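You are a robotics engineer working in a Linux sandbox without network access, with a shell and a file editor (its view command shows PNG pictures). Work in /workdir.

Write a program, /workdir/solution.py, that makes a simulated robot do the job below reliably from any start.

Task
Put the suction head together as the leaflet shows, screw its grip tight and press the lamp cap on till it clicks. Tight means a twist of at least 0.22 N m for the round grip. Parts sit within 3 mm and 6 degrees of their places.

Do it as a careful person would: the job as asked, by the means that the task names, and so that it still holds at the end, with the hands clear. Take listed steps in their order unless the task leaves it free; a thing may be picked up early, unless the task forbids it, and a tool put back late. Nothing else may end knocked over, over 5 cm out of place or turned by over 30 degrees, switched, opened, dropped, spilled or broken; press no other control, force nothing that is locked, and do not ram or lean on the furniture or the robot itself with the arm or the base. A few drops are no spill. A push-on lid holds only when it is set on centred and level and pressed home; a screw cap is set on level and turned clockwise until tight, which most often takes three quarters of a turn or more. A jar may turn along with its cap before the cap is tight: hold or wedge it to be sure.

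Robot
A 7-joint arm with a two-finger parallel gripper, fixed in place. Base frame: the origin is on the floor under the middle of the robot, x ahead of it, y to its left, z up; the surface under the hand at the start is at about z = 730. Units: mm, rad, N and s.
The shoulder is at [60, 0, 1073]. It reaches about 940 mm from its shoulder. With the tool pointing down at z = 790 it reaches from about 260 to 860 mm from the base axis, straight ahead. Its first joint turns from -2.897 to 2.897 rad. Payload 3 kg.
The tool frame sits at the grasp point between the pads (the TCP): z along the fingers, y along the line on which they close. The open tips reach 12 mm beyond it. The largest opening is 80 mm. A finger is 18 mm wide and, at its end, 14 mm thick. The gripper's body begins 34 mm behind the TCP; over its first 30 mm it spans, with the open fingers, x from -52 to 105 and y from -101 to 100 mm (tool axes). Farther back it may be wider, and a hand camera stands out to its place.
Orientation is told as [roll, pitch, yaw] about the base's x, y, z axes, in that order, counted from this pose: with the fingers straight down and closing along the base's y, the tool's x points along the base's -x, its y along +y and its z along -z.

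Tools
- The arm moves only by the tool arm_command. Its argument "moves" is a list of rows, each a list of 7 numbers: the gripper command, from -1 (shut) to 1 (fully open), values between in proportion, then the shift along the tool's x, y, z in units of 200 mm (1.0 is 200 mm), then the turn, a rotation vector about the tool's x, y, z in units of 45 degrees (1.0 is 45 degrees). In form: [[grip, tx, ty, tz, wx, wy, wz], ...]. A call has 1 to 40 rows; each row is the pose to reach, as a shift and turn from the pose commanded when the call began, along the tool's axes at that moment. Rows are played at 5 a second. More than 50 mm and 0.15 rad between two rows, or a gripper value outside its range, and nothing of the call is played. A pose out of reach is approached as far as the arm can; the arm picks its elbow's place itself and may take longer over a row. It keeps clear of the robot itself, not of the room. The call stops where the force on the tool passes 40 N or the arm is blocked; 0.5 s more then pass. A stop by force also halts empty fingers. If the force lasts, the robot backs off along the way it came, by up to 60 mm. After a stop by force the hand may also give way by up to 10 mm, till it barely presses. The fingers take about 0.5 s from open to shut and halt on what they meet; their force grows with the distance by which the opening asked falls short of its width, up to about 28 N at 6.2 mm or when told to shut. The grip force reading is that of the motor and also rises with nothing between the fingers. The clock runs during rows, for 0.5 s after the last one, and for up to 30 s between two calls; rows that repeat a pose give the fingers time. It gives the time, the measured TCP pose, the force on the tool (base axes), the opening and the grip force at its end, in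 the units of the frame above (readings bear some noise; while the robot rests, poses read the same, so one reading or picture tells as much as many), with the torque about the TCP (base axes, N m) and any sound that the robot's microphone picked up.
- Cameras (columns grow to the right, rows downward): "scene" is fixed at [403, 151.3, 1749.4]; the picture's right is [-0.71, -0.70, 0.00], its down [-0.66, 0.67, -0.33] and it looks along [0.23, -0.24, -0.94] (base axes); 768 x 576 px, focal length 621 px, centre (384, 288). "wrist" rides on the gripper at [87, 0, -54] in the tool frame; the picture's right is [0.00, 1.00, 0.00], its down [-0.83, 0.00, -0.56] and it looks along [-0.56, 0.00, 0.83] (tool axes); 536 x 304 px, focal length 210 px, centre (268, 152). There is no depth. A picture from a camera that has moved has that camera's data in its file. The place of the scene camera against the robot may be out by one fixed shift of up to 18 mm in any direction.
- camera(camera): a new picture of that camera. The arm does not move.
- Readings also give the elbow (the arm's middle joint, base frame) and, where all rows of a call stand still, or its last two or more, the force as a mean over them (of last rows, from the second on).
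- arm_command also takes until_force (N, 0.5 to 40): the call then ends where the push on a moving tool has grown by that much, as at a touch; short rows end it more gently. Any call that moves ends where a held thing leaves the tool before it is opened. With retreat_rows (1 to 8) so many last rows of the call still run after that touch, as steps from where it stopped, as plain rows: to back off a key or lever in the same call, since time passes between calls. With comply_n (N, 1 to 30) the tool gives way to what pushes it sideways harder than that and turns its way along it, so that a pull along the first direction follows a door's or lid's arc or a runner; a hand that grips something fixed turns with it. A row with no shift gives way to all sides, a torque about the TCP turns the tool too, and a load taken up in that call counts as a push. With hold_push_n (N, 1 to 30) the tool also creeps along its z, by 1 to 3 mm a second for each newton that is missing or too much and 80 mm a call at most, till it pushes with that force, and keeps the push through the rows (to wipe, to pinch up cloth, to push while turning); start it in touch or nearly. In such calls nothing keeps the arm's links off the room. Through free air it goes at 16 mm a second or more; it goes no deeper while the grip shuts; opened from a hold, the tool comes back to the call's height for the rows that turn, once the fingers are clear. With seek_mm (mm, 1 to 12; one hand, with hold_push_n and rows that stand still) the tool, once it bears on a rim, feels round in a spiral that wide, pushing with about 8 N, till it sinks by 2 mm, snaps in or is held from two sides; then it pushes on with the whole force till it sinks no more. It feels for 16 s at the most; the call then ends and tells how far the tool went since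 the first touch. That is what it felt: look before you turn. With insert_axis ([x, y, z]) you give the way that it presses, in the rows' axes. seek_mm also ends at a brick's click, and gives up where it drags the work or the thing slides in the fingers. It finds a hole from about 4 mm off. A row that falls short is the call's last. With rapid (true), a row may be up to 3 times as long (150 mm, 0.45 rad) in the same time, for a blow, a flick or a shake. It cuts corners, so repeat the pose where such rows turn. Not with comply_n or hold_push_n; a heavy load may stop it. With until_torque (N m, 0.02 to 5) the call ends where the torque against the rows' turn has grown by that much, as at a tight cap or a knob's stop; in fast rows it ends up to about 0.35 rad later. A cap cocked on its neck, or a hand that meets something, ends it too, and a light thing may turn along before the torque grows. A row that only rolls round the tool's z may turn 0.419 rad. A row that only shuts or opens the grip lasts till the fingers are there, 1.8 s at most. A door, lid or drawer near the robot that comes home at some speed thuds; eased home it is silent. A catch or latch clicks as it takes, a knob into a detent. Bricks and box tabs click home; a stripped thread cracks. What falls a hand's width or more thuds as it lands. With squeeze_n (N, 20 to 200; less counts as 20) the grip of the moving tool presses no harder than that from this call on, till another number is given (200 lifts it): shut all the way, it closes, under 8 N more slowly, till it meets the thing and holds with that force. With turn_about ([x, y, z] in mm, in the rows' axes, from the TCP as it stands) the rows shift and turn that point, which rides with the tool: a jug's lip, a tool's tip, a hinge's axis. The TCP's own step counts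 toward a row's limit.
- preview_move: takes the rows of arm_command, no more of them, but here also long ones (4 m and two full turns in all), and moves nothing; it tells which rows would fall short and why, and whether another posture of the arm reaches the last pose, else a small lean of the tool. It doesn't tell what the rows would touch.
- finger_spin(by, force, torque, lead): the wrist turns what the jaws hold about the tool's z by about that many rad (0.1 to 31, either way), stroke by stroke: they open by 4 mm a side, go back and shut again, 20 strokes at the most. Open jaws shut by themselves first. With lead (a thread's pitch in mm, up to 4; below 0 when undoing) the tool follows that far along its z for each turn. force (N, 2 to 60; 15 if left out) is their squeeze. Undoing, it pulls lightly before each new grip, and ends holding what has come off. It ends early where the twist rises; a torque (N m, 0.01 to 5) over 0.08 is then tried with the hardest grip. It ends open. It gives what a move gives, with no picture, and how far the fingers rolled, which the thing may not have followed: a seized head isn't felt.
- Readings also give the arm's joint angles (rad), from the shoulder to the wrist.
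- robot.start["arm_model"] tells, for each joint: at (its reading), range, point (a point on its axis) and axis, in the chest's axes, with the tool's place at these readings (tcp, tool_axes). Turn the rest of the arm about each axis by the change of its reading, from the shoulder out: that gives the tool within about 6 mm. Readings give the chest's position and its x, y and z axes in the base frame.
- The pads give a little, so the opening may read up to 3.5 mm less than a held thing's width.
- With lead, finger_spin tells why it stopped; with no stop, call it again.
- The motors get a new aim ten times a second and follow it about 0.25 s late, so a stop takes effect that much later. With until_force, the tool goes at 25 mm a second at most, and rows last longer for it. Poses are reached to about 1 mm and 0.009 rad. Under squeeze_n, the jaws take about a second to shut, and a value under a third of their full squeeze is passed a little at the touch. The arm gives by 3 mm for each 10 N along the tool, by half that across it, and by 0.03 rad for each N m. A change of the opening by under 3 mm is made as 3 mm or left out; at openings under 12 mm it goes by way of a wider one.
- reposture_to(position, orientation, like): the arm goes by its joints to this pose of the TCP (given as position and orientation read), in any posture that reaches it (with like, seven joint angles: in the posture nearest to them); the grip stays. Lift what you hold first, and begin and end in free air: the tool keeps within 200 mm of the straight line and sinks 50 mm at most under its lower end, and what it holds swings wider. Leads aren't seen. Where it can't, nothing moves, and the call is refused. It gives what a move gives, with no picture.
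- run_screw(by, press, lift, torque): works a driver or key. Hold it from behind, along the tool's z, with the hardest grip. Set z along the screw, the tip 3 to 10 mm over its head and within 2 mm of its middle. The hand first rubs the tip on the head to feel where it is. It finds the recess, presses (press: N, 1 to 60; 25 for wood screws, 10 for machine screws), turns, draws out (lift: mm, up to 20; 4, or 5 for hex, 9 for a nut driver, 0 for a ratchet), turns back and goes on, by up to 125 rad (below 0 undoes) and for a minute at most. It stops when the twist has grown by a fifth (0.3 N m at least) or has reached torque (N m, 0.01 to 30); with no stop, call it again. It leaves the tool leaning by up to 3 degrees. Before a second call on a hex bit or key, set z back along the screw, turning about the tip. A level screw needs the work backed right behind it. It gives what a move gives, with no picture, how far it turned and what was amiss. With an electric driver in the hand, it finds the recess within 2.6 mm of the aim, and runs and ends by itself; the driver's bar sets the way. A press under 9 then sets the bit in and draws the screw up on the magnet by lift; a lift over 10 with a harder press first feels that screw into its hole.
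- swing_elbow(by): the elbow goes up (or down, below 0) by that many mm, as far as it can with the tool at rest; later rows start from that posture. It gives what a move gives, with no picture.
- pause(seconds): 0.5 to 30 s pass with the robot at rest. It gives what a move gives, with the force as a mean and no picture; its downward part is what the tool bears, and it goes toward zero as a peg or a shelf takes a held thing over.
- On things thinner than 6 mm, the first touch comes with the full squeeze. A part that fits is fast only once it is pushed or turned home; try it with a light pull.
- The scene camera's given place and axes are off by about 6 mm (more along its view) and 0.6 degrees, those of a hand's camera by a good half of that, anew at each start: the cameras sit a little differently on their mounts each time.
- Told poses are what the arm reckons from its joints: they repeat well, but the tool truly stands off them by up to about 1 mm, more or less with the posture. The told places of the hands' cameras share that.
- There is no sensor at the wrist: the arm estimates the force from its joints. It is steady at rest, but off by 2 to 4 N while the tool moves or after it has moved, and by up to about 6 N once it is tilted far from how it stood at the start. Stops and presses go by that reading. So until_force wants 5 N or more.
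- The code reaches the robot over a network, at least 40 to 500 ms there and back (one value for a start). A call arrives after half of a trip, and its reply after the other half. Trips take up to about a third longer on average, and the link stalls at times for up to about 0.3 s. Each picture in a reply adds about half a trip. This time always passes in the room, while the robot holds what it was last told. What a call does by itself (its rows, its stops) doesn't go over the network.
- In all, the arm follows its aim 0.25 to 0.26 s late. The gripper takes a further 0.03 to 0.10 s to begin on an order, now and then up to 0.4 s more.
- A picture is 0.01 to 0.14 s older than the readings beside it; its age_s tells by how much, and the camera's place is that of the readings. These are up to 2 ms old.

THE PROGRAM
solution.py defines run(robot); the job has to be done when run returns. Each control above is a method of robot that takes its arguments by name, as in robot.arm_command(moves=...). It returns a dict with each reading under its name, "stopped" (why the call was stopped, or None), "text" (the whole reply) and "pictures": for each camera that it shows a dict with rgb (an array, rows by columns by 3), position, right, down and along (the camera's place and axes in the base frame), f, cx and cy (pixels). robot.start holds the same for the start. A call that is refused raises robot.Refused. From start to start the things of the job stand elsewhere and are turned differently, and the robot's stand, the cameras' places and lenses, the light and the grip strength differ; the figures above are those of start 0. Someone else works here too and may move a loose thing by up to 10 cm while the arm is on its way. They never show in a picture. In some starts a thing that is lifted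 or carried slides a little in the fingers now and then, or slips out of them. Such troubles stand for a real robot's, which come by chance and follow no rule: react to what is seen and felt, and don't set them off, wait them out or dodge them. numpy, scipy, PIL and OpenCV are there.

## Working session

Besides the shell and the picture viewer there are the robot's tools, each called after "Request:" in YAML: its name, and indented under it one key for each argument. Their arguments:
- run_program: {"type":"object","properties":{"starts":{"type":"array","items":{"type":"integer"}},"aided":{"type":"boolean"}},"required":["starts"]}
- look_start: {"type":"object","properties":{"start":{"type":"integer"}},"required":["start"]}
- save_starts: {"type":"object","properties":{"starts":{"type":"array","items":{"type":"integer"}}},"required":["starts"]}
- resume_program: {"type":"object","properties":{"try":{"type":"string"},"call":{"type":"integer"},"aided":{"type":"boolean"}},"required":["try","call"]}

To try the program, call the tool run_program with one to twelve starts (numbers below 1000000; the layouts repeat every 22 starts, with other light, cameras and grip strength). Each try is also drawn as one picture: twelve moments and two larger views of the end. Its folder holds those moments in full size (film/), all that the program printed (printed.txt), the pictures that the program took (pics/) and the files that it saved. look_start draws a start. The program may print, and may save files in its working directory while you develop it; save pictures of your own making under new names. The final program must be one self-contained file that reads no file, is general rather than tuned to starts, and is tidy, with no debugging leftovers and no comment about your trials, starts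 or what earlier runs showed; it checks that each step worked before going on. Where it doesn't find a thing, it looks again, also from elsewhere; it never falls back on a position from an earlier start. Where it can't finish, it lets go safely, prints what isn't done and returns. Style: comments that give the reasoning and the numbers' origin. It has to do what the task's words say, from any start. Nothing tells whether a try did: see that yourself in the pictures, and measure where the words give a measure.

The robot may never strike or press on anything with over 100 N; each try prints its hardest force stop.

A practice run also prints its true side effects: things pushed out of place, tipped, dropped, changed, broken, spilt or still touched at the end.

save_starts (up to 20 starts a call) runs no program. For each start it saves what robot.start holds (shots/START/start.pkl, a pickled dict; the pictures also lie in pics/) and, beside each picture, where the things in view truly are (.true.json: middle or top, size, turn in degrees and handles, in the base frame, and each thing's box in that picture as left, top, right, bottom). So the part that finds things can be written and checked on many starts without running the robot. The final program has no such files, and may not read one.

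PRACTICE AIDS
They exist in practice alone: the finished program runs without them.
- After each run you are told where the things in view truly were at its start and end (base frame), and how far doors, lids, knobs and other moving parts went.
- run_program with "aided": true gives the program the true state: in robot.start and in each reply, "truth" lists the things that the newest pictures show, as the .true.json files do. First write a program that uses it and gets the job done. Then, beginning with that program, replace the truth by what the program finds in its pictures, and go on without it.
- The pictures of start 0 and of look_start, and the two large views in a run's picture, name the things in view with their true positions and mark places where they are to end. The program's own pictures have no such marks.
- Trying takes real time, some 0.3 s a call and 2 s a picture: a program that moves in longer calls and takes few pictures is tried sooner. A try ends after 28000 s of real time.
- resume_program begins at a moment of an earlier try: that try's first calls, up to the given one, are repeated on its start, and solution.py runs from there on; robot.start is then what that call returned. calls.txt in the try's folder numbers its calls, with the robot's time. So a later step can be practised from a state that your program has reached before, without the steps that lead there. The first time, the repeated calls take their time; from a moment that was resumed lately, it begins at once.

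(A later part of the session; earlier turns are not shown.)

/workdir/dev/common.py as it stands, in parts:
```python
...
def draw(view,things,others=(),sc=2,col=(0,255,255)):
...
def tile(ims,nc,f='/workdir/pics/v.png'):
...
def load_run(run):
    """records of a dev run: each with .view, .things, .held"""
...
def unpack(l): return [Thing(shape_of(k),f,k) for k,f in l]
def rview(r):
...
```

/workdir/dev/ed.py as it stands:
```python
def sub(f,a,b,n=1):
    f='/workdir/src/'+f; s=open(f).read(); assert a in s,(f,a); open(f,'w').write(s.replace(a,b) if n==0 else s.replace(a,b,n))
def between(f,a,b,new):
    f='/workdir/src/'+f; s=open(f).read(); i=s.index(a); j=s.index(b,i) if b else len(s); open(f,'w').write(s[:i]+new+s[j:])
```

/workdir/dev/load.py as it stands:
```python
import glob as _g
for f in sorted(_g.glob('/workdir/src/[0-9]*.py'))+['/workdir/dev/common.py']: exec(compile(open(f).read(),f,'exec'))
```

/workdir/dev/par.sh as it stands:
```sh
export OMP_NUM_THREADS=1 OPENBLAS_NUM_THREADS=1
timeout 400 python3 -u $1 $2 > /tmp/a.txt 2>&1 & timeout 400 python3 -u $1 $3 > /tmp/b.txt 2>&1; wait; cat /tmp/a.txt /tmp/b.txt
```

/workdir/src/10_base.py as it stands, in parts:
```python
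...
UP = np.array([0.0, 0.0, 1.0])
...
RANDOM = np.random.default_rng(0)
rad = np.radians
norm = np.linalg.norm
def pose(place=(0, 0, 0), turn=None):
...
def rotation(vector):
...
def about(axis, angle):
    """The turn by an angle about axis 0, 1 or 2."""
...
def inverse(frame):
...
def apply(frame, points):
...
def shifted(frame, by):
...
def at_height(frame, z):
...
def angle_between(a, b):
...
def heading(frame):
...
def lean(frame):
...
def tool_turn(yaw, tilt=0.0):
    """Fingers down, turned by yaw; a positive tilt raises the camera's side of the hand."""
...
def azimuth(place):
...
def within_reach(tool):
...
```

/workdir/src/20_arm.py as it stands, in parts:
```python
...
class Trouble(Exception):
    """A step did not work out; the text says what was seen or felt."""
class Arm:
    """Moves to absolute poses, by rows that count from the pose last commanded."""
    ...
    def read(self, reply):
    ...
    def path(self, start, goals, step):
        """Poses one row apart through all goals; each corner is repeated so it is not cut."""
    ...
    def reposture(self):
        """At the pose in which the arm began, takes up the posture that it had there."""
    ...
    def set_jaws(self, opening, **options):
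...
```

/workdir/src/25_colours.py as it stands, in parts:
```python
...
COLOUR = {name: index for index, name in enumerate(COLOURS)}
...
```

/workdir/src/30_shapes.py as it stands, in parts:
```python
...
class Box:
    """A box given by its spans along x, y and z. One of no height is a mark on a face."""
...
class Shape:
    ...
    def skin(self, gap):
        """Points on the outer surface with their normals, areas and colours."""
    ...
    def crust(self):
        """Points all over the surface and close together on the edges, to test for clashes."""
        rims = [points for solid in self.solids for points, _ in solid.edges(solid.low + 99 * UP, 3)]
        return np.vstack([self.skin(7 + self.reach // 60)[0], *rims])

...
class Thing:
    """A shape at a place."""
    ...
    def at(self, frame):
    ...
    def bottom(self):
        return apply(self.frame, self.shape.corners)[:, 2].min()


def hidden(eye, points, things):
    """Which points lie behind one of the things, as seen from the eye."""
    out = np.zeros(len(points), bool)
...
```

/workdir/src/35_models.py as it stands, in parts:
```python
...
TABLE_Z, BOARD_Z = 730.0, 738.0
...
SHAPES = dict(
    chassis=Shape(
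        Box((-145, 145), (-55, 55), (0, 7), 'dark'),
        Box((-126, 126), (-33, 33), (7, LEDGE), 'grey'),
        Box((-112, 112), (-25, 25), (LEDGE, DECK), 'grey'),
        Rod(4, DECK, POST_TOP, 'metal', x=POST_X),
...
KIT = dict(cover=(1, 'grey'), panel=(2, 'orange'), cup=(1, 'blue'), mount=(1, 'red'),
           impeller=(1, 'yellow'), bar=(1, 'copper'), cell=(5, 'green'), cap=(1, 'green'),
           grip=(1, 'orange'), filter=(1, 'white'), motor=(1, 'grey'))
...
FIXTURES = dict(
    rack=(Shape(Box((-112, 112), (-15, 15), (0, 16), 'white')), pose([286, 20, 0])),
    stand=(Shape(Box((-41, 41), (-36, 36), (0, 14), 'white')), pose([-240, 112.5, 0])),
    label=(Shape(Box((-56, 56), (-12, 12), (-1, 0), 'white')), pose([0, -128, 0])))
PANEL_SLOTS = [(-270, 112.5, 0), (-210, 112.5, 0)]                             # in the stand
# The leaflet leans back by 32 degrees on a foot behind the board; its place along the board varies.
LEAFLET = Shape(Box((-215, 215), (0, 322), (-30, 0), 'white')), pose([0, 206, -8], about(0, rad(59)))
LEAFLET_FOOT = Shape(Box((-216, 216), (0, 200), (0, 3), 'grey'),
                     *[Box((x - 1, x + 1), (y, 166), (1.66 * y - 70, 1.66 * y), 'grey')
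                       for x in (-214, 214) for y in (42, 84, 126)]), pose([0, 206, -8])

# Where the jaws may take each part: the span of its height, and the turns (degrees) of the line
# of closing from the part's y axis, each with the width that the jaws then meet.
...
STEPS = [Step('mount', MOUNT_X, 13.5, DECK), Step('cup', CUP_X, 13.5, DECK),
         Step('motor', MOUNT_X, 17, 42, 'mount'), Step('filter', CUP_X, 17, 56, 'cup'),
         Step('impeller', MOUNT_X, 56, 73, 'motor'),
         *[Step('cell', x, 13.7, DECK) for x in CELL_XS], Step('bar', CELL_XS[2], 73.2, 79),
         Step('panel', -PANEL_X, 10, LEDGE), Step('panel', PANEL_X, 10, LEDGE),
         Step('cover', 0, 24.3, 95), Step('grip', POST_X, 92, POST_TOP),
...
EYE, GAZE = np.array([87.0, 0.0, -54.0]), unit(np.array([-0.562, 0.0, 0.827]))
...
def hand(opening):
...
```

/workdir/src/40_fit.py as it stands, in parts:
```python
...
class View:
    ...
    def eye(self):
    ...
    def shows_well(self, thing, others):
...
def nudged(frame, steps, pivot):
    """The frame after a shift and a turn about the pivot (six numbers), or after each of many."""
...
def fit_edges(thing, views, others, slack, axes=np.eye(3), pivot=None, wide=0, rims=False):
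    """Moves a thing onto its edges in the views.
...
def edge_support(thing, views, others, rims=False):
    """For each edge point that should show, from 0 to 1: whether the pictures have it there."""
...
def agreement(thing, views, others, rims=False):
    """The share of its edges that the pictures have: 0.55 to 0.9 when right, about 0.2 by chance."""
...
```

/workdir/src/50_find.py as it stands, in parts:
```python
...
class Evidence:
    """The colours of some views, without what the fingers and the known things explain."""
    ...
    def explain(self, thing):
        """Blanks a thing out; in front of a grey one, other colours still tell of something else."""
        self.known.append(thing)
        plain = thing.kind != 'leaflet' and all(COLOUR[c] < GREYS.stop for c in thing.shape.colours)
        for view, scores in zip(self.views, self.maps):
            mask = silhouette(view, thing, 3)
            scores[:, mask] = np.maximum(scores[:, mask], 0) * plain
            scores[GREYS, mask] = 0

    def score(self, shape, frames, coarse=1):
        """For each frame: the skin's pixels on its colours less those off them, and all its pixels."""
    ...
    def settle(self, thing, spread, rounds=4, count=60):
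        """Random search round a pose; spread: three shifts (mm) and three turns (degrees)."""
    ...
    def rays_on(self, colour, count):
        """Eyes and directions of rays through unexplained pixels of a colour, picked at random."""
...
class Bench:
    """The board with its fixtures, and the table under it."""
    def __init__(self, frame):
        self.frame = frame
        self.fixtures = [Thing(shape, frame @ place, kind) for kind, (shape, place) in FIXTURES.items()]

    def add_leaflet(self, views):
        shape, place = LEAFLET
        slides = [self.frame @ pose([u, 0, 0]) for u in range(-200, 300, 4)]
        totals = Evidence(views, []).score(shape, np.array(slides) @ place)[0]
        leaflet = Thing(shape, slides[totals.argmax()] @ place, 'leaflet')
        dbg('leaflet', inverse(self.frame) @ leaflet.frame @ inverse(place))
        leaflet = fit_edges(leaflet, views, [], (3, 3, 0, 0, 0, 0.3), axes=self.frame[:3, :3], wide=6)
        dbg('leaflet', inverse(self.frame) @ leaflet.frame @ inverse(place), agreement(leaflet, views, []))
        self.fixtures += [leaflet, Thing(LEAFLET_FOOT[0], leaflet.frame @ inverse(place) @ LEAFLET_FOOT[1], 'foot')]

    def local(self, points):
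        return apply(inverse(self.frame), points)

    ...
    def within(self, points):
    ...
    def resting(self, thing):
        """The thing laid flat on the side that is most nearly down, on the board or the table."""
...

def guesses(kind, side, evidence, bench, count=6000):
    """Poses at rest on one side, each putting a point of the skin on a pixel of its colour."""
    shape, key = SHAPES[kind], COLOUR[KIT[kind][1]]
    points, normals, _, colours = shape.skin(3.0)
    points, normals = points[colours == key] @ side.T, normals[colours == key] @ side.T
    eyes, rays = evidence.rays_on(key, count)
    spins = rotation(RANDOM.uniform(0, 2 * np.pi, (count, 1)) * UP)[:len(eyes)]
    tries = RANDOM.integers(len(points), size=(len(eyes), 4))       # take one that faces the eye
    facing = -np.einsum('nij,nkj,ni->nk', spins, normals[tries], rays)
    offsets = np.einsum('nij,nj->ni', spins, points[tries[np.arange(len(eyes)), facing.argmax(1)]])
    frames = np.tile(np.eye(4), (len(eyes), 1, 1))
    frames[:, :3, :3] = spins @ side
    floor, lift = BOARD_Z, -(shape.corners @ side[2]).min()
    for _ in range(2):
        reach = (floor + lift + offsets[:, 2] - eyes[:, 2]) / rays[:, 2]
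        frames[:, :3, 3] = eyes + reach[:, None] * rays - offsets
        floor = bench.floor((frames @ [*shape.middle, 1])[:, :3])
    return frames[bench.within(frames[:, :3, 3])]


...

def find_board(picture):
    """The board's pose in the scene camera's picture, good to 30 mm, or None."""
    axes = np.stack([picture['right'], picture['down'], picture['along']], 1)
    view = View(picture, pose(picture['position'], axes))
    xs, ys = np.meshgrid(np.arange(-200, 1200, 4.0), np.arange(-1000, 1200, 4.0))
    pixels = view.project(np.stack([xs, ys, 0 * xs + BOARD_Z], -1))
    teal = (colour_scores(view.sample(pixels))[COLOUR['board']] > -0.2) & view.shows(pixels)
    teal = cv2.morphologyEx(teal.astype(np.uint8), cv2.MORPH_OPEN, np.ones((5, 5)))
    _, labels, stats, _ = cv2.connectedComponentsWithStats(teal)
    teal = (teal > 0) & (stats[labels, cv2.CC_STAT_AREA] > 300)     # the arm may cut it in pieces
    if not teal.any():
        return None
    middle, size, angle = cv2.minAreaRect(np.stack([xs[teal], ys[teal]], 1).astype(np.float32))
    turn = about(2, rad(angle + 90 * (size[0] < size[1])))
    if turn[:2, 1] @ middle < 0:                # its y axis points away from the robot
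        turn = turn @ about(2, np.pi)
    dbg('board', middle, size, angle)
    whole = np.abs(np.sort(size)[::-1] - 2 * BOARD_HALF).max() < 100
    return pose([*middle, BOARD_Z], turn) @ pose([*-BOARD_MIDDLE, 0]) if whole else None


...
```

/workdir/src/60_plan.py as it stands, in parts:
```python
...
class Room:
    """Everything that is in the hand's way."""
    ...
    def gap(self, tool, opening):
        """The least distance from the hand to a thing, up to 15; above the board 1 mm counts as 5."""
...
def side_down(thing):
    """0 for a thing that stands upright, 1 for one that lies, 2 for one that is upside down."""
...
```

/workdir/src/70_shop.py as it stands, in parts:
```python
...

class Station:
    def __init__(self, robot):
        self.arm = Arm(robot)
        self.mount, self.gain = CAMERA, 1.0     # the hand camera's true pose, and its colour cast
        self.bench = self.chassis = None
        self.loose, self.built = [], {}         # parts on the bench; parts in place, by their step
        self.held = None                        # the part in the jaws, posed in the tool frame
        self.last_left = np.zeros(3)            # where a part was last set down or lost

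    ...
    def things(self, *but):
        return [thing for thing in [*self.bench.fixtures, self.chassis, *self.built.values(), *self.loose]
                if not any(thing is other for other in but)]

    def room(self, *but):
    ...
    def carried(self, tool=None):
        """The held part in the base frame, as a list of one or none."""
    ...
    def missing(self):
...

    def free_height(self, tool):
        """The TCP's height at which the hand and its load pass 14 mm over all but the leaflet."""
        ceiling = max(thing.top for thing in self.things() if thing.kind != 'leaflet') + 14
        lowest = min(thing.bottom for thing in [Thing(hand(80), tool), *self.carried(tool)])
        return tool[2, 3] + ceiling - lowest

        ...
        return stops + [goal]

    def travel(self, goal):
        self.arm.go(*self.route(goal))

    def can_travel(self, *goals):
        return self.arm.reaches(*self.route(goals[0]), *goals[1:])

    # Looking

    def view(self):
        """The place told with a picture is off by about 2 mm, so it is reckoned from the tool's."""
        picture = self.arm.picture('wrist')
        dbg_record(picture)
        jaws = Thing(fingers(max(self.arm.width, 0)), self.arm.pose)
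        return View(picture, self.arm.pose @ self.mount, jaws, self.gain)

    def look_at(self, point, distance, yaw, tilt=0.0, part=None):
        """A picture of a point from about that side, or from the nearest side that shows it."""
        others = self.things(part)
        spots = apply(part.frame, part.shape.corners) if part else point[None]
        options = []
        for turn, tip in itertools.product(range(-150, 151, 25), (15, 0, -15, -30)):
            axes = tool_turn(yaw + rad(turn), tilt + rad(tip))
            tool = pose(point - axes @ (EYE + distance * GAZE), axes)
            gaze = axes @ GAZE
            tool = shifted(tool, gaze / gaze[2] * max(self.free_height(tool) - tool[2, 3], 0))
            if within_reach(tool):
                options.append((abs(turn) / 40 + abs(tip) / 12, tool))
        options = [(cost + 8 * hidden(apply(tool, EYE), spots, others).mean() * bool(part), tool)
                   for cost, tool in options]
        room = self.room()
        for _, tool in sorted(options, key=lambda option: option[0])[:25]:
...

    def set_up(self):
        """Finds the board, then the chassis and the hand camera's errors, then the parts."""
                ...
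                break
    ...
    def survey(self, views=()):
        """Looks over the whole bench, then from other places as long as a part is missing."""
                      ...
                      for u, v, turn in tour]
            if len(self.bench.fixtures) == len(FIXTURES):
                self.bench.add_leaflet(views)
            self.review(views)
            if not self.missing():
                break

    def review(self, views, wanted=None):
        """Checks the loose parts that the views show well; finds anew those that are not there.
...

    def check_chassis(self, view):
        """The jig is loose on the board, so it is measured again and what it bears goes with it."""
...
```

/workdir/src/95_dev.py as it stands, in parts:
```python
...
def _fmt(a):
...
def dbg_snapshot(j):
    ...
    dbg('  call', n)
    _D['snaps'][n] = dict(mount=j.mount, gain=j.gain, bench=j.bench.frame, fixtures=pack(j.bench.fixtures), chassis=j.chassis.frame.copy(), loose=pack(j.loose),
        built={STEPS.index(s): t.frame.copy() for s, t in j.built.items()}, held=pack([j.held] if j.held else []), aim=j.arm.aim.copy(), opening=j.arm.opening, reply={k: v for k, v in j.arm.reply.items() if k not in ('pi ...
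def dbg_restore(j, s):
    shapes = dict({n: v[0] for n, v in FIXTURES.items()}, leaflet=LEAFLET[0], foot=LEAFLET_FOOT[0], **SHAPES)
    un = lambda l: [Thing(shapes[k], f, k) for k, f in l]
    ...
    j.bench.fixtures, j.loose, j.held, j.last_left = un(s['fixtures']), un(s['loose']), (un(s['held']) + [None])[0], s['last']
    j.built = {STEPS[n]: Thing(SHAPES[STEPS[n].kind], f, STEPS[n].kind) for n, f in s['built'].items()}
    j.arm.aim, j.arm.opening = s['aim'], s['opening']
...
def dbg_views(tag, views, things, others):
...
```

View /workdir/pics/v.png

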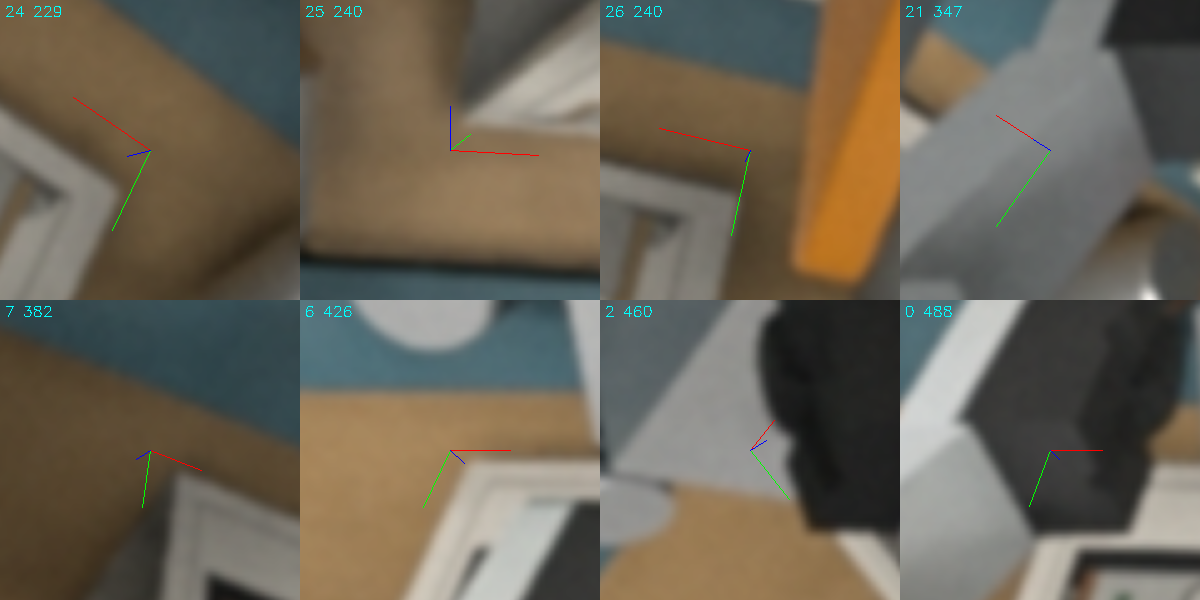

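```bash
cd /workdir; cat > /tmp/v.py <<'E'
exec(open('/workdir/dev/load.py').read())
import sys
for run in sys.argv[1:]:
    recs=load_run(run); last=recs[12]
    for r in recs[:10]: r['mount']=last['mount']; r['gain']=last['gain']
    views=[rview(r) for r in recs[:10]]
    s=pickle.load(open(f'/workdir/runs/{run}/snaps.pkl','rb')); s=s[min(s)]
    B=s['bench']; L=[t for t in unpack(s['fixtures']) if t.kind=='leaflet'][0]; oth=unpack(s['loose'])
    out=[]
    for w in (207,209,211,213):
        t=Thing(Shape(Box((-w,w),(0,305),(0,0),'white')),shifted(L.frame,B[:3,:3]@[0,6,1]),'leaflet')
        for k in range(2): t=fit_edges(t,views,oth,(4,2,1,1,0,.3),axes=B[:3,:3],pivot=t.frame[:3,3],wide=5)
        f=inverse(B)@t.frame; out.append(f"{w} {_fmt(f[:3,3])} {np.degrees(lean(f)):.1f} {np.degrees(heading(f)):.1f} {agreement(t,views,oth):.2f}")
    print(run,' | '.join(out))
E
sh dev/par.sh /tmp/v.py "012_start1 012_start3 012_start4 012_start5" "012_start6 012_start8 012_start15 012_start21"
```

```text
012_start1 207 [7.1,214.15,-8.01] 58.6 -1.2 0.83 | 209 [7.39,210.01,-1.77] 60.1 -1.2 0.79 | 211 [6.97,210.89,-2.82] 60.2 -1.2 0.90 | 213 [5.51,212.03,-4.37] 60.1 -1.3 0.70
012_start3 207 [69.98,214.8,-7.47] 57.6 -0.8 0.64 | 209 [68.03,214.32,-7.01] 59.2 -0.6 0.62 | 211 [66.26,214.91,-7.56] 59.0 -0.7 0.64 | 213 [70.08,213.8,-6.49] 59.9 -0.7 0.61
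012_start4 207 [91.71,213.79,-7.24] 58.6 -0.5 0.70 | 209 [87.87,210.87,-5.05] 59.5 0.1 0.71 | 211 [89.75,210.06,-3.29] 60.1 -0.3 0.85 | 213 [91.61,211.24,-5.41] 59.7 0.1 0.73
012_start5 207 [79.45,210.03,-4.99] 60.0 0.2 0.76 | 209 [78.93,210.83,-6.04] 59.7 0.2 0.66 | 211 [84.0,208.93,-3.68] 60.4 0.1 0.66 | 213 [84.93,210.51,-5.75] 59.9 0.1 0.68
012_start6 207 [86.36,205.51,-5.63] 58.5 -0.3 0.68 | 209 [83.05,202.18,-1.58] 61.0 -0.5 0.77 | 211 [83.6,203.32,-3.0] 60.4 -0.5 0.88 | 213 [82.8,203.94,-3.74] 60.0 -0.5 0.70
012_start8 207 [58.36,214.41,-7.49] 58.3 -0.8 0.74 | 209 [56.67,213.71,-6.52] 59.9 -0.1 0.66 | 211 [57.08,211.27,-3.04] 60.3 -0.5 0.80 | 213 [58.83,212.68,-4.46] 59.1 -0.4 0.66
012_start15 207 [67.46,212.34,-6.18] 56.9 -0.7 0.50 | 209 [68.6,208.61,-4.88] 60.2 -2.1 0.65 | 211 [66.67,211.36,-8.01] 59.4 -2.5 0.67 | 213 [71.3,212.24,-7.79] 60.0 -1.3 0.60
012_start21 207 [69.89,207.51,-7.48] 59.2 -0.8 0.75 | 209 [69.33,205.01,-4.28] 61.1 -0.9 0.73 | 211 [74.58,208.13,-8.96] 59.8 -0.7 0.72 | 213 [75.83,208.59,-9.25] 58.5 -0.5 0.64
```

```bash
cd /workdir; cat > /tmp/e.py <<'E'
exec(open('/workdir/dev/ed.py').read())
between('35_models.py',"# The leaflet leans back","# Where the jaws may",'''# The leaflet leans back by 30 degrees on a wedge, of which only the foot and the side walls matter.
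# It stands about 210 mm behind the chassis; its place along the board varies.
LEAFLET = Shape(Box((-211, 211), (0, 305), (-0.5, 0), 'white')), pose([0, 0, 5], about(0, rad(60)))
WEDGE = Shape(Box((-211, 211), (0, 190), (0, 3), 'grey'),
              *[Box((x - 1, x + 1), (y, 155), (1.73 * (y - 40), 1.73 * y), 'grey')
                for x in (-210, 210) for y in (40, 80, 120)])

''')
sub('30_shapes.py',"solid.low + 99 * UP, 3)]","solid.low + 99 * UP, 3 + self.reach // 120)]")
between('50_find.py',"    def add_leaflet","    def local",'''    def add_leaflet(self, views):
        shape, place = LEAFLET
        slides = np.array([self.frame @ pose([u, 210, TABLE_Z - BOARD_Z]) @ place for u in range(-200, 300, 4)])
        rough = Thing(shape, slides[Evidence(views, []).score(shape, slides)[0].argmax()], 'leaflet')
        fits = [fit_edges(rough, views, [], (5, 4, 0, 0, 0, 1), self.frame[:3, :3], wide=6) for _ in range(4)]
        leaflet = max(fits, key=lambda fit: agreement(fit, views, []))
        dbg('leaflet', inverse(self.frame) @ leaflet.frame @ inverse(place), [agreement(fit, views, []) for fit in fits])
        self.fixtures += [leaflet, Thing(WEDGE, leaflet.frame @ inverse(place), 'wedge')]

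''')
sub('95_dev.py',"foot=LEAFLET_FOOT[0]","foot=WEDGE, wedge=WEDGE")
E
python3 /tmp/e.py; sed -i 's/foot=LEAFLET_FOOT\[0\]/foot=WEDGE,wedge=WEDGE/' dev/common.py
cat > /tmp/v.py <<'E'
exec(open('/workdir/dev/load.py').read())
import sys
def dbg(*a): print(' '.join(_fmt(x) for x in a))
for run in sys.argv[1:]:
    recs=load_run(run); last=recs[12]
    for r in recs[:10]: r['mount']=last['mount']; r['gain']=last['gain']
    views=[rview(r) for r in recs[:10]]
    s=pickle.load(open(f'/workdir/runs/{run}/snaps.pkl','rb')); s=s[min(s)]
    b=Bench(s['bench']); t0=time.time(); b.add_leaflet(views); print(time.time()-t0,len(WEDGE.crust),len(LEAFLET[0].crust))
    if run=='012_start1':
        pickle.dump([(t.kind,t.frame) for t in b.fixtures],open('/tmp/fix1.pkl','wb'))
        ims=[np.ascontiguousarray(draw(v,b.fixtures[3:],[],sc=3)[::-1,::-1]) for v in [views[7],rview([r for r in recs if r['t']>140][0])]]
        tile([cv2.resize(i,None,fx=.45,fy=.45,interpolation=cv2.INTER_AREA) for i in ims],2)
E
sh dev/par.sh /tmp/v.py "012_start1 012_start3 012_start4 012_start5" "012_start6 012_start8 012_start15 012_start21"
```

```text
leaflet [6.9, 210.91, -8.0]r[0.0, 0.0, -1.2] [0.6,0.6,0.6,0.6]
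1.1525070667266846 3206 2844
leaflet [67.64, 212.18, -8.0]r[-0.0, -0.0, -1.1] [0.51,0.51,0.51,0.51]
0.8860554695129395 3206 2844
leaflet [89.66, 209.82, -8.0]r[-0.0, -0.0, -0.3] [0.47,0.47,0.47,0.47]
0.8885505199432373 3206 2844
leaflet [77.51, 199.67, -8.0]r[-0.0, -0.0, -0.1] [0.42,0.42,0.42,0.42]
0.7928273677825928 3206 2844
leaflet [83.56, 203.09, -8.0]r[0.0, 0.0, -0.5] [0.54,0.55,0.55,0.55]
1.1736650466918945 3206 2844
leaflet [57.18, 211.05, -8.0]r[-0.0, -0.0, -0.6] [0.53,0.53,0.53,0.53]
0.820744514465332 3206 2844
leaflet [69.46, 205.98, -8.0]r[0.0, -0.0, -2.8] [0.5,0.5,0.5,0.5]
0.7667713165283203 3206 2844
leaflet [68.41, 204.05, -8.0]r[-0.0, 0.0, -0.7] [0.53,0.53,0.53,0.53]
0.7145652770996094 3206 2844
```

View /workdir/pics/v.png

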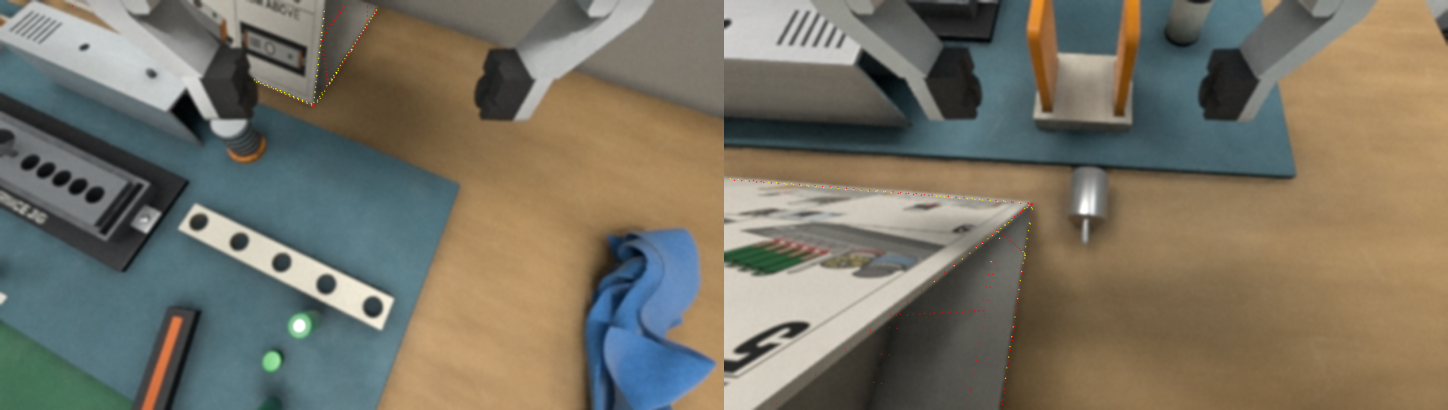

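```bash
cd /workdir; cat > /tmp/e.py <<'E'
exec(open('/workdir/dev/ed.py').read())
between('50_find.py',"        fits = [fit_edges(rough","        self.fixtures +=","""        leaflet = fit_edges(rough, views, [], (5, 4, 0, 0, 0, 1), self.frame[:3, :3], wide=6)
        dbg('leaflet', inverse(self.frame) @ leaflet.frame @ inverse(place), agreement(leaflet, views, []))
""")
sub('50_find.py',"""        self.fixtures += [leaflet, Thing(WEDGE, leaflet.frame @ inverse(place), 'wedge')]
""","""        self.leaflet = [leaflet, Thing(WEDGE, leaflet.frame @ inverse(place), 'wedge')]
""")
sub('50_find.py',"""for kind, (shape, place) in FIXTURES.items()]
""","""for kind, (shape, place) in FIXTURES.items()]
        self.leaflet = []                       # the sheet and its wedge, once they are found
""")
between('50_find.py',"def guesses(","def find_board",'''def guesses(kind, side, evidence, bench, aloft, count=6000):
    """Poses with one side down, each putting a point of the skin on a pixel of its colour.

    They rest on the bench or, if aloft, are up to 10 cm over it and next to a known thing.
    """
    shape, key = SHAPES[kind], COLOUR[KIT[kind][1]]
    points, normals, _, colours = shape.skin(3.0)
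    points, normals = points[colours == key] @ side.T, normals[colours == key] @ side.T
    eyes, rays = evidence.rays_on(key, count)
    spins = rotation(RANDOM.uniform(0, 2 * np.pi, (count, 1)) * UP)[:len(eyes)]
    tries = RANDOM.integers(len(points), size=(len(eyes), 4))       # take one that faces the eye
    facing = -np.einsum('nij,nkj,ni->nk', spins, normals[tries], rays)
    offsets = np.einsum('nij,nj->ni', spins, points[tries[np.arange(len(eyes)), facing.argmax(1)]])
    frames = np.tile(np.eye(4), (len(eyes), 1, 1))
    frames[:, :3, :3] = spins @ side
    lift = aloft * 100 * RANDOM.uniform(size=len(eyes)) ** 2 - (shape.corners @ side[2]).min()
    floor = BOARD_Z
    for _ in range(2):
        reach = (floor + lift + offsets[:, 2] - eyes[:, 2]) / rays[:, 2]
        frames[:, :3, 3] = eyes + reach[:, None] * rays - offsets
        middles = (frames @ [*shape.middle, 1])[:, :3]
        floor = bench.floor(middles)
    keep = bench.within(middles)
    if aloft:
        keep &= np.any([thing.distance(middles) < shape.reach for thing in evidence.known], 0)
    return frames[keep]


def rough_places(kind, evidence, bench, hints, aloft):
    """The few best places by colour for each side that may be down, best first, with their scores."""
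    shape = SHAPES[kind]
    tips = range(0, 181, 30 if aloft else 90)
    sides = [about(1, rad(tip)) for tip in tips] + [about(0, rad(tip)) for tip in tips[1:-1] if not shape.round]
    spread = (3, 3, 3, 8, 8, 8) if aloft else (3, 3, 0.3, 0, 0, 8)
    found = [Thing(shape, frame, kind) for frame in hints]
    for side in sides:
        frames = guesses(kind, side, evidence, bench, aloft)
        frames = frames[np.argsort(-evidence.score(shape, frames, coarse=3)[0])[:500]]
        middles, totals = (frames @ [*shape.middle, 1])[:, :3], evidence.score(shape, frames)[0]
        for _ in range(2 if aloft else 3 if shape.round else 6):
            if np.any(totals > -np.inf):
                best = totals.argmax()
                found.append(evidence.settle(Thing(shape, frames[best], kind), spread, rounds=4 + 2 * aloft))
                axes = [2] if shape.round else [0, 1]
                alike = (np.abs((frames * frames[best])[:, :3, axes].sum(1)) > 0.9).all(1)
                totals[alike & (norm(middles - middles[best], axis=1) < 15)] = -np.inf
    totals, seen = evidence.score(shape, np.reshape([thing.frame for thing in found], (-1, 4, 4)))
    return [(totals[n], found[n]) for n in np.argsort(-totals) if totals[n] > 0.3 * seen[n] > 0]


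def pin_down(roughs, evidence, bench, aloft):
    """The exact pose of a part from rough ones: either end first, flat or leaning on something.

    Edges that are there count for a pose and missing ones against it; colours count a little.
    Parts are set out upright and flat, so any other pose has to fit better to be believed.
    """
    def rated(thing, slack):
        thing = fit_edges(thing, evidence.views, evidence.known, slack, wide=5)
        value = ((edge_support(thing, evidence.views, evidence.known) - 0.3).sum()
                 + evidence.score(thing.shape, thing.frame[None])[0][0] / 25)
        return value + 0.1 * abs(value) * (lean(thing.frame) < rad(45)), thing

    def half_turned(thing, axis):
        return thing.at(nudged(thing.frame, np.r_[0, 0, 0, np.pi * thing.frame[:3, axis]], thing.middle))

    free = 2, 2, 2, 8, 8, 3
    ways = [rough if aloft else bench.resting(rough) for rough in roughs]
    ways += [half_turned(way, 0) for way in ways if lean(way.frame) > rad(45)]
    ways += [half_turned(way, 2) for way in ways if way.kind == 'cover']
    ways = sorted((rated(way, free if aloft else (2, 2, 0.5, 0, 0, 4)) for way in ways), key=lambda way: -way[0])
    for _, way in ways[:2]:
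        way = evidence.settle(way, (3, 3, 3, 10, 10, 3))
        for _ in range(2):
            value, way = rated(way, free)
        if aloft or angle_between(way.frame[:3, 2], bench.resting(way).frame[:3, 2]) > rad(4):
            ways.append((value - 0.15 * abs(value) * (not aloft), way))
    return max(ways, key=lambda way: way[0])[1]


def find(kind, evidence, bench, hints, aloft=False):
    """The best place for a part of that kind among what is unexplained, and how well it agrees."""
    places = rough_places(kind, evidence, bench, hints, aloft)
    for _ in range(3):
        if not places:
            break
        total, first = places[0]
        here = [item for item in places if norm((item[1].middle - first.middle)[:2]) < first.shape.reach]
        places = [item for item in places if not any(item is other for other in here)]
        sides = {tuple(np.round(thing.frame[2, 2:3] if thing.shape.round else thing.frame[2, :3])): thing
                 for score, thing in here[::-1] if score > 0.6 * total}
        thing = pin_down(sides.values(), evidence, bench, aloft)
        share = agreement(thing, evidence.views, evidence.known)
        dbg('  find', 'aloft' * aloft, thing, total, share)
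        if share > (0.5 if aloft else 0.35):
            return thing, share
    return None, 0


''')
sub('30_shapes.py',"""        return apply(self.frame, self.shape.corners)[:, 2].min()
""","""        return apply(self.frame, self.shape.corners)[:, 2].min()

    def distance(self, points):
        return self.shape.distance(apply(inverse(self.frame), points))
""")
sub('50_find.py',"""        plain = thing.kind != 'leaflet' and""","""        plain = thing.kind != 'leaflet' and""")
# ---- station
f='70_shop.py'
sub(f,"""        return [thing for thing in [*self.bench.fixtures, self.chassis, *self.built.values(), *self.loose]
                if not any(thing is other for other in but)]
""","""        every = [*self.bench.leaflet, *self.bench.fixtures, self.chassis, *self.built.values(), *self.loose]
        return without(every, *but)
""")
sub(f,"class Station:",'''def without(things, *but):
    return [thing for thing in things if not any(thing is other for other in but)]


class Station:''')
between(f,"    def free_height","    def travel",'''    def free_height(self, tool, ceiling=None):
        """The TCP's height at which the hand and its load pass 14 mm over all but the leaflet."""
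        ceiling = ceiling or max(thing.top for thing in self.things(*self.bench.leaflet))
        lowest = min(thing.bottom for thing in [Thing(hand(80), tool), *self.carried(tool)])
        return tool[2, 3] + ceiling + 14 - lowest

    def route(self, goal):
        """Straight up, across and straight down; by way of the chassis if the leaflet is between."""
        start = self.arm.aim
        if norm((goal - start)[:2]) < 0.5:
            return [goal]
        height = max(self.free_height(tool) for tool in [start, *self.arm.path(start, [goal], 200)])
        stops = [at_height(tool, max(height, tool[2, 3])) for tool in (start, goal)]
        if self.bench.leaflet:
            room = Room(self.bench, self.bench.leaflet)
            if min(room.gap(tool, 80) for tool in self.arm.path(stops[0], stops[1:], 40)) < 8:
                middle = self.bench.frame[:3, 3] * [1, 1, 0] + height * UP
                stops[1:1] = [pose(middle, tool[:3, :3]) for tool in stops]
        return stops + [goal]

''')
sub(f,"""    # Looking
""",'''    def unwind(self):
        """The third joint drifts while the upper arm is upright, and the wrist then runs out of range."""
        if abs(self.arm.joints[2]) > 0.6:
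            dbg('  unwind', self.arm.joints)
            self.travel(self.arm.home)
            self.arm.reposture()

    # Looking
''')
between(f,"        others = self.things(part)\n        spots","    def set_up",'''        others, room = self.things(part), self.room()
        spots = apply(part.frame, part.shape.corners) if part else point[None]
        # For a close look the hand may come down between known things, but not to where a loose
        # part could have been moved meanwhile.
        heights = [SHAPES[step.kind].high[2] for step in STEPS if step not in self.built]
        ceilings = [None] + [BOARD_Z + max(heights, default=0)] * bool(part)
        options = []
        for turn, tip, ceiling in itertools.product(range(-150, 151, 25), (15, 0, -15, -30), ceilings):
            axes = tool_turn(yaw + rad(turn), tilt + rad(tip))
            tool, gaze = pose(point - axes @ (EYE + distance * GAZE), axes), axes @ GAZE
            back = max(self.free_height(tool, ceiling) - tool[2, 3], 0) / -gaze[2]
            tool = shifted(tool, -back * gaze)
            if within_reach(tool):
                blocked = hidden(apply(tool, EYE), spots, others).mean() if part else 0
                options.append((abs(turn) / 40 + abs(tip) / 12 + back / 60 * bool(part) + 8 * blocked, tool))
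        for _, tool in sorted(options, key=lambda option: option[0])[:50]:
            if room.gap(tool, 80) > 12 and self.can_travel(tool):
                self.travel(tool)
                return self.view()
        raise Trouble('there is no place in reach from which to look')

''')
sub(f,"if len(self.bench.fixtures) == len(FIXTURES):","if not self.bench.leaflet:")
sub(f,"""            self.review(views)
            if not""","""            self.review(views, aloft=tour is not tours[0])
            if not""")
between(f,"    def review","    def check_chassis",'''    def review(self, views, wanted=None, aloft=False):
        """Checks the loose parts that the views show well; finds anew those that are not there.

        The wanted part is always found anew. With aloft, a part that does not fit well as resting
        on the bench is also looked for on other things. Returns the parts that were found.
        """
        gone = [wanted] if wanted else []
        for part in without(self.loose, wanted):
            others = self.things(part)
            clear = [view for view in views if view.shows_well(part, others)]
            if clear:
                seen = fit_edges(part, clear, others, (2, 2, 0.3, 0, 0, 2), wide=4)
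                if agreement(seen, clear, others) < 0.35:
                    dbg('  gone', part, agreement(seen, clear, others))
                    gone.append(part)
        self.loose = without(self.loose, *gone)
        evidence, found = Evidence(views, self.things()), []
        for kind in self.missing():
            hints = [part.frame for part in gone if part.kind == kind]
            hints += [self.bench.frame @ pose(slot) for slot in PANEL_SLOTS if kind == 'panel']
            part, share = find(kind, evidence, self.bench, hints)
            if aloft and share < 0.6:
                raised, better = find(kind, evidence, self.bench, hints, aloft)
                part = raised if better > share + 0.1 else part
            if part:
                evidence.explain(part)
                found.append(part)
        self.loose += found
        dbg_views('review', views if len(views) < 4 else [], found, self.things())
        return found

    def urgency(self, part):
        """First a part that has got onto the chassis, then one just set down, then upright ones."""
        on_chassis = self.chassis.distance(at_height(pose(part.middle), BOARD_Z)[:3, 3]) < 5
        return (not on_chassis, norm(part.middle - self.last_left) > 40, side_down(part),
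                norm(part.middle - self.chassis.middle))

    def locate(self, kind, tried):
        """The nearest loose part of a kind, from two close pictures; each try looks from new sides."""
        self.arm.set_jaws(Arm.FULL)
        for attempt in range(tried, tried + 5):
            self.unwind()
            if kind in self.missing():
                self.survey()
            parts = [part for part in self.loose if part.kind == kind]
            if not parts:
                break
            part = min(parts, key=self.urgency)
            yaw, turns = azimuth(part.middle), (-35, 45)
            if side_down(part) == 1:            # only its ends tell which way round it lies
                yaw, turns = np.arctan2(part.frame[1, 2], part.frame[0, 2]), (20, 160)
            views = [self.look_at(part.middle, 150 + part.shape.reach * 0.7, yaw + rad(turn + 40 * attempt), part=part)
                     for turn in turns]
            for seen in self.review(views, part, aloft=True):
                if seen.kind == kind and norm(seen.middle - part.middle) < 25:
                    return seen
        raise Trouble(f'no {kind} is to be found')

''')
sub('95_dev.py',"fixtures=pack(j.bench.fixtures)","fixtures=pack(j.bench.fixtures + j.bench.leaflet)")
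sub('95_dev.py',"""    j.built = {STEPS[n]""","""    j.bench.fixtures, j.bench.leaflet = j.bench.fixtures[:3], j.bench.fixtures[3:]; j.done = [STEPS[n] for n in s['built']]
    j.built = {STEPS[n]""")
E
python3 /tmp/e.py; grep -n "fixtures" src/*.py | cut -c1-140
```

```text
src/50_find.py:85:    """The board with its fixtures, and the table under it."""
src/50_find.py:89:        self.fixtures = [Thing(shape, frame @ place, kind) for kind, (shape, place) in FIXTURES.items()]
src/70_shop.py:23:        every = [*self.bench.leaflet, *self.bench.fixtures, self.chassis, *self.built.values(), *self.loose]
src/95_dev.py:42:    _D['snaps'][n] = dict(mount=j.mount, gain=j.gain, bench=j.bench.frame, fixtures=pack(j.bench.fixtures + j.bench.leaflet
src/95_dev.py:48:    j.bench.fixtures, j.loose, j.held, j.last_left = un(s['fixtures']), un(s['loose']), (un(s['held']) + [None])[0], s['las
src/95_dev.py:49:    j.bench.fixtures, j.bench.leaflet = j.bench.fixtures[:3], j.bench.fixtures[3:]; j.done = [STEPS[n] for n in s['built']]
```

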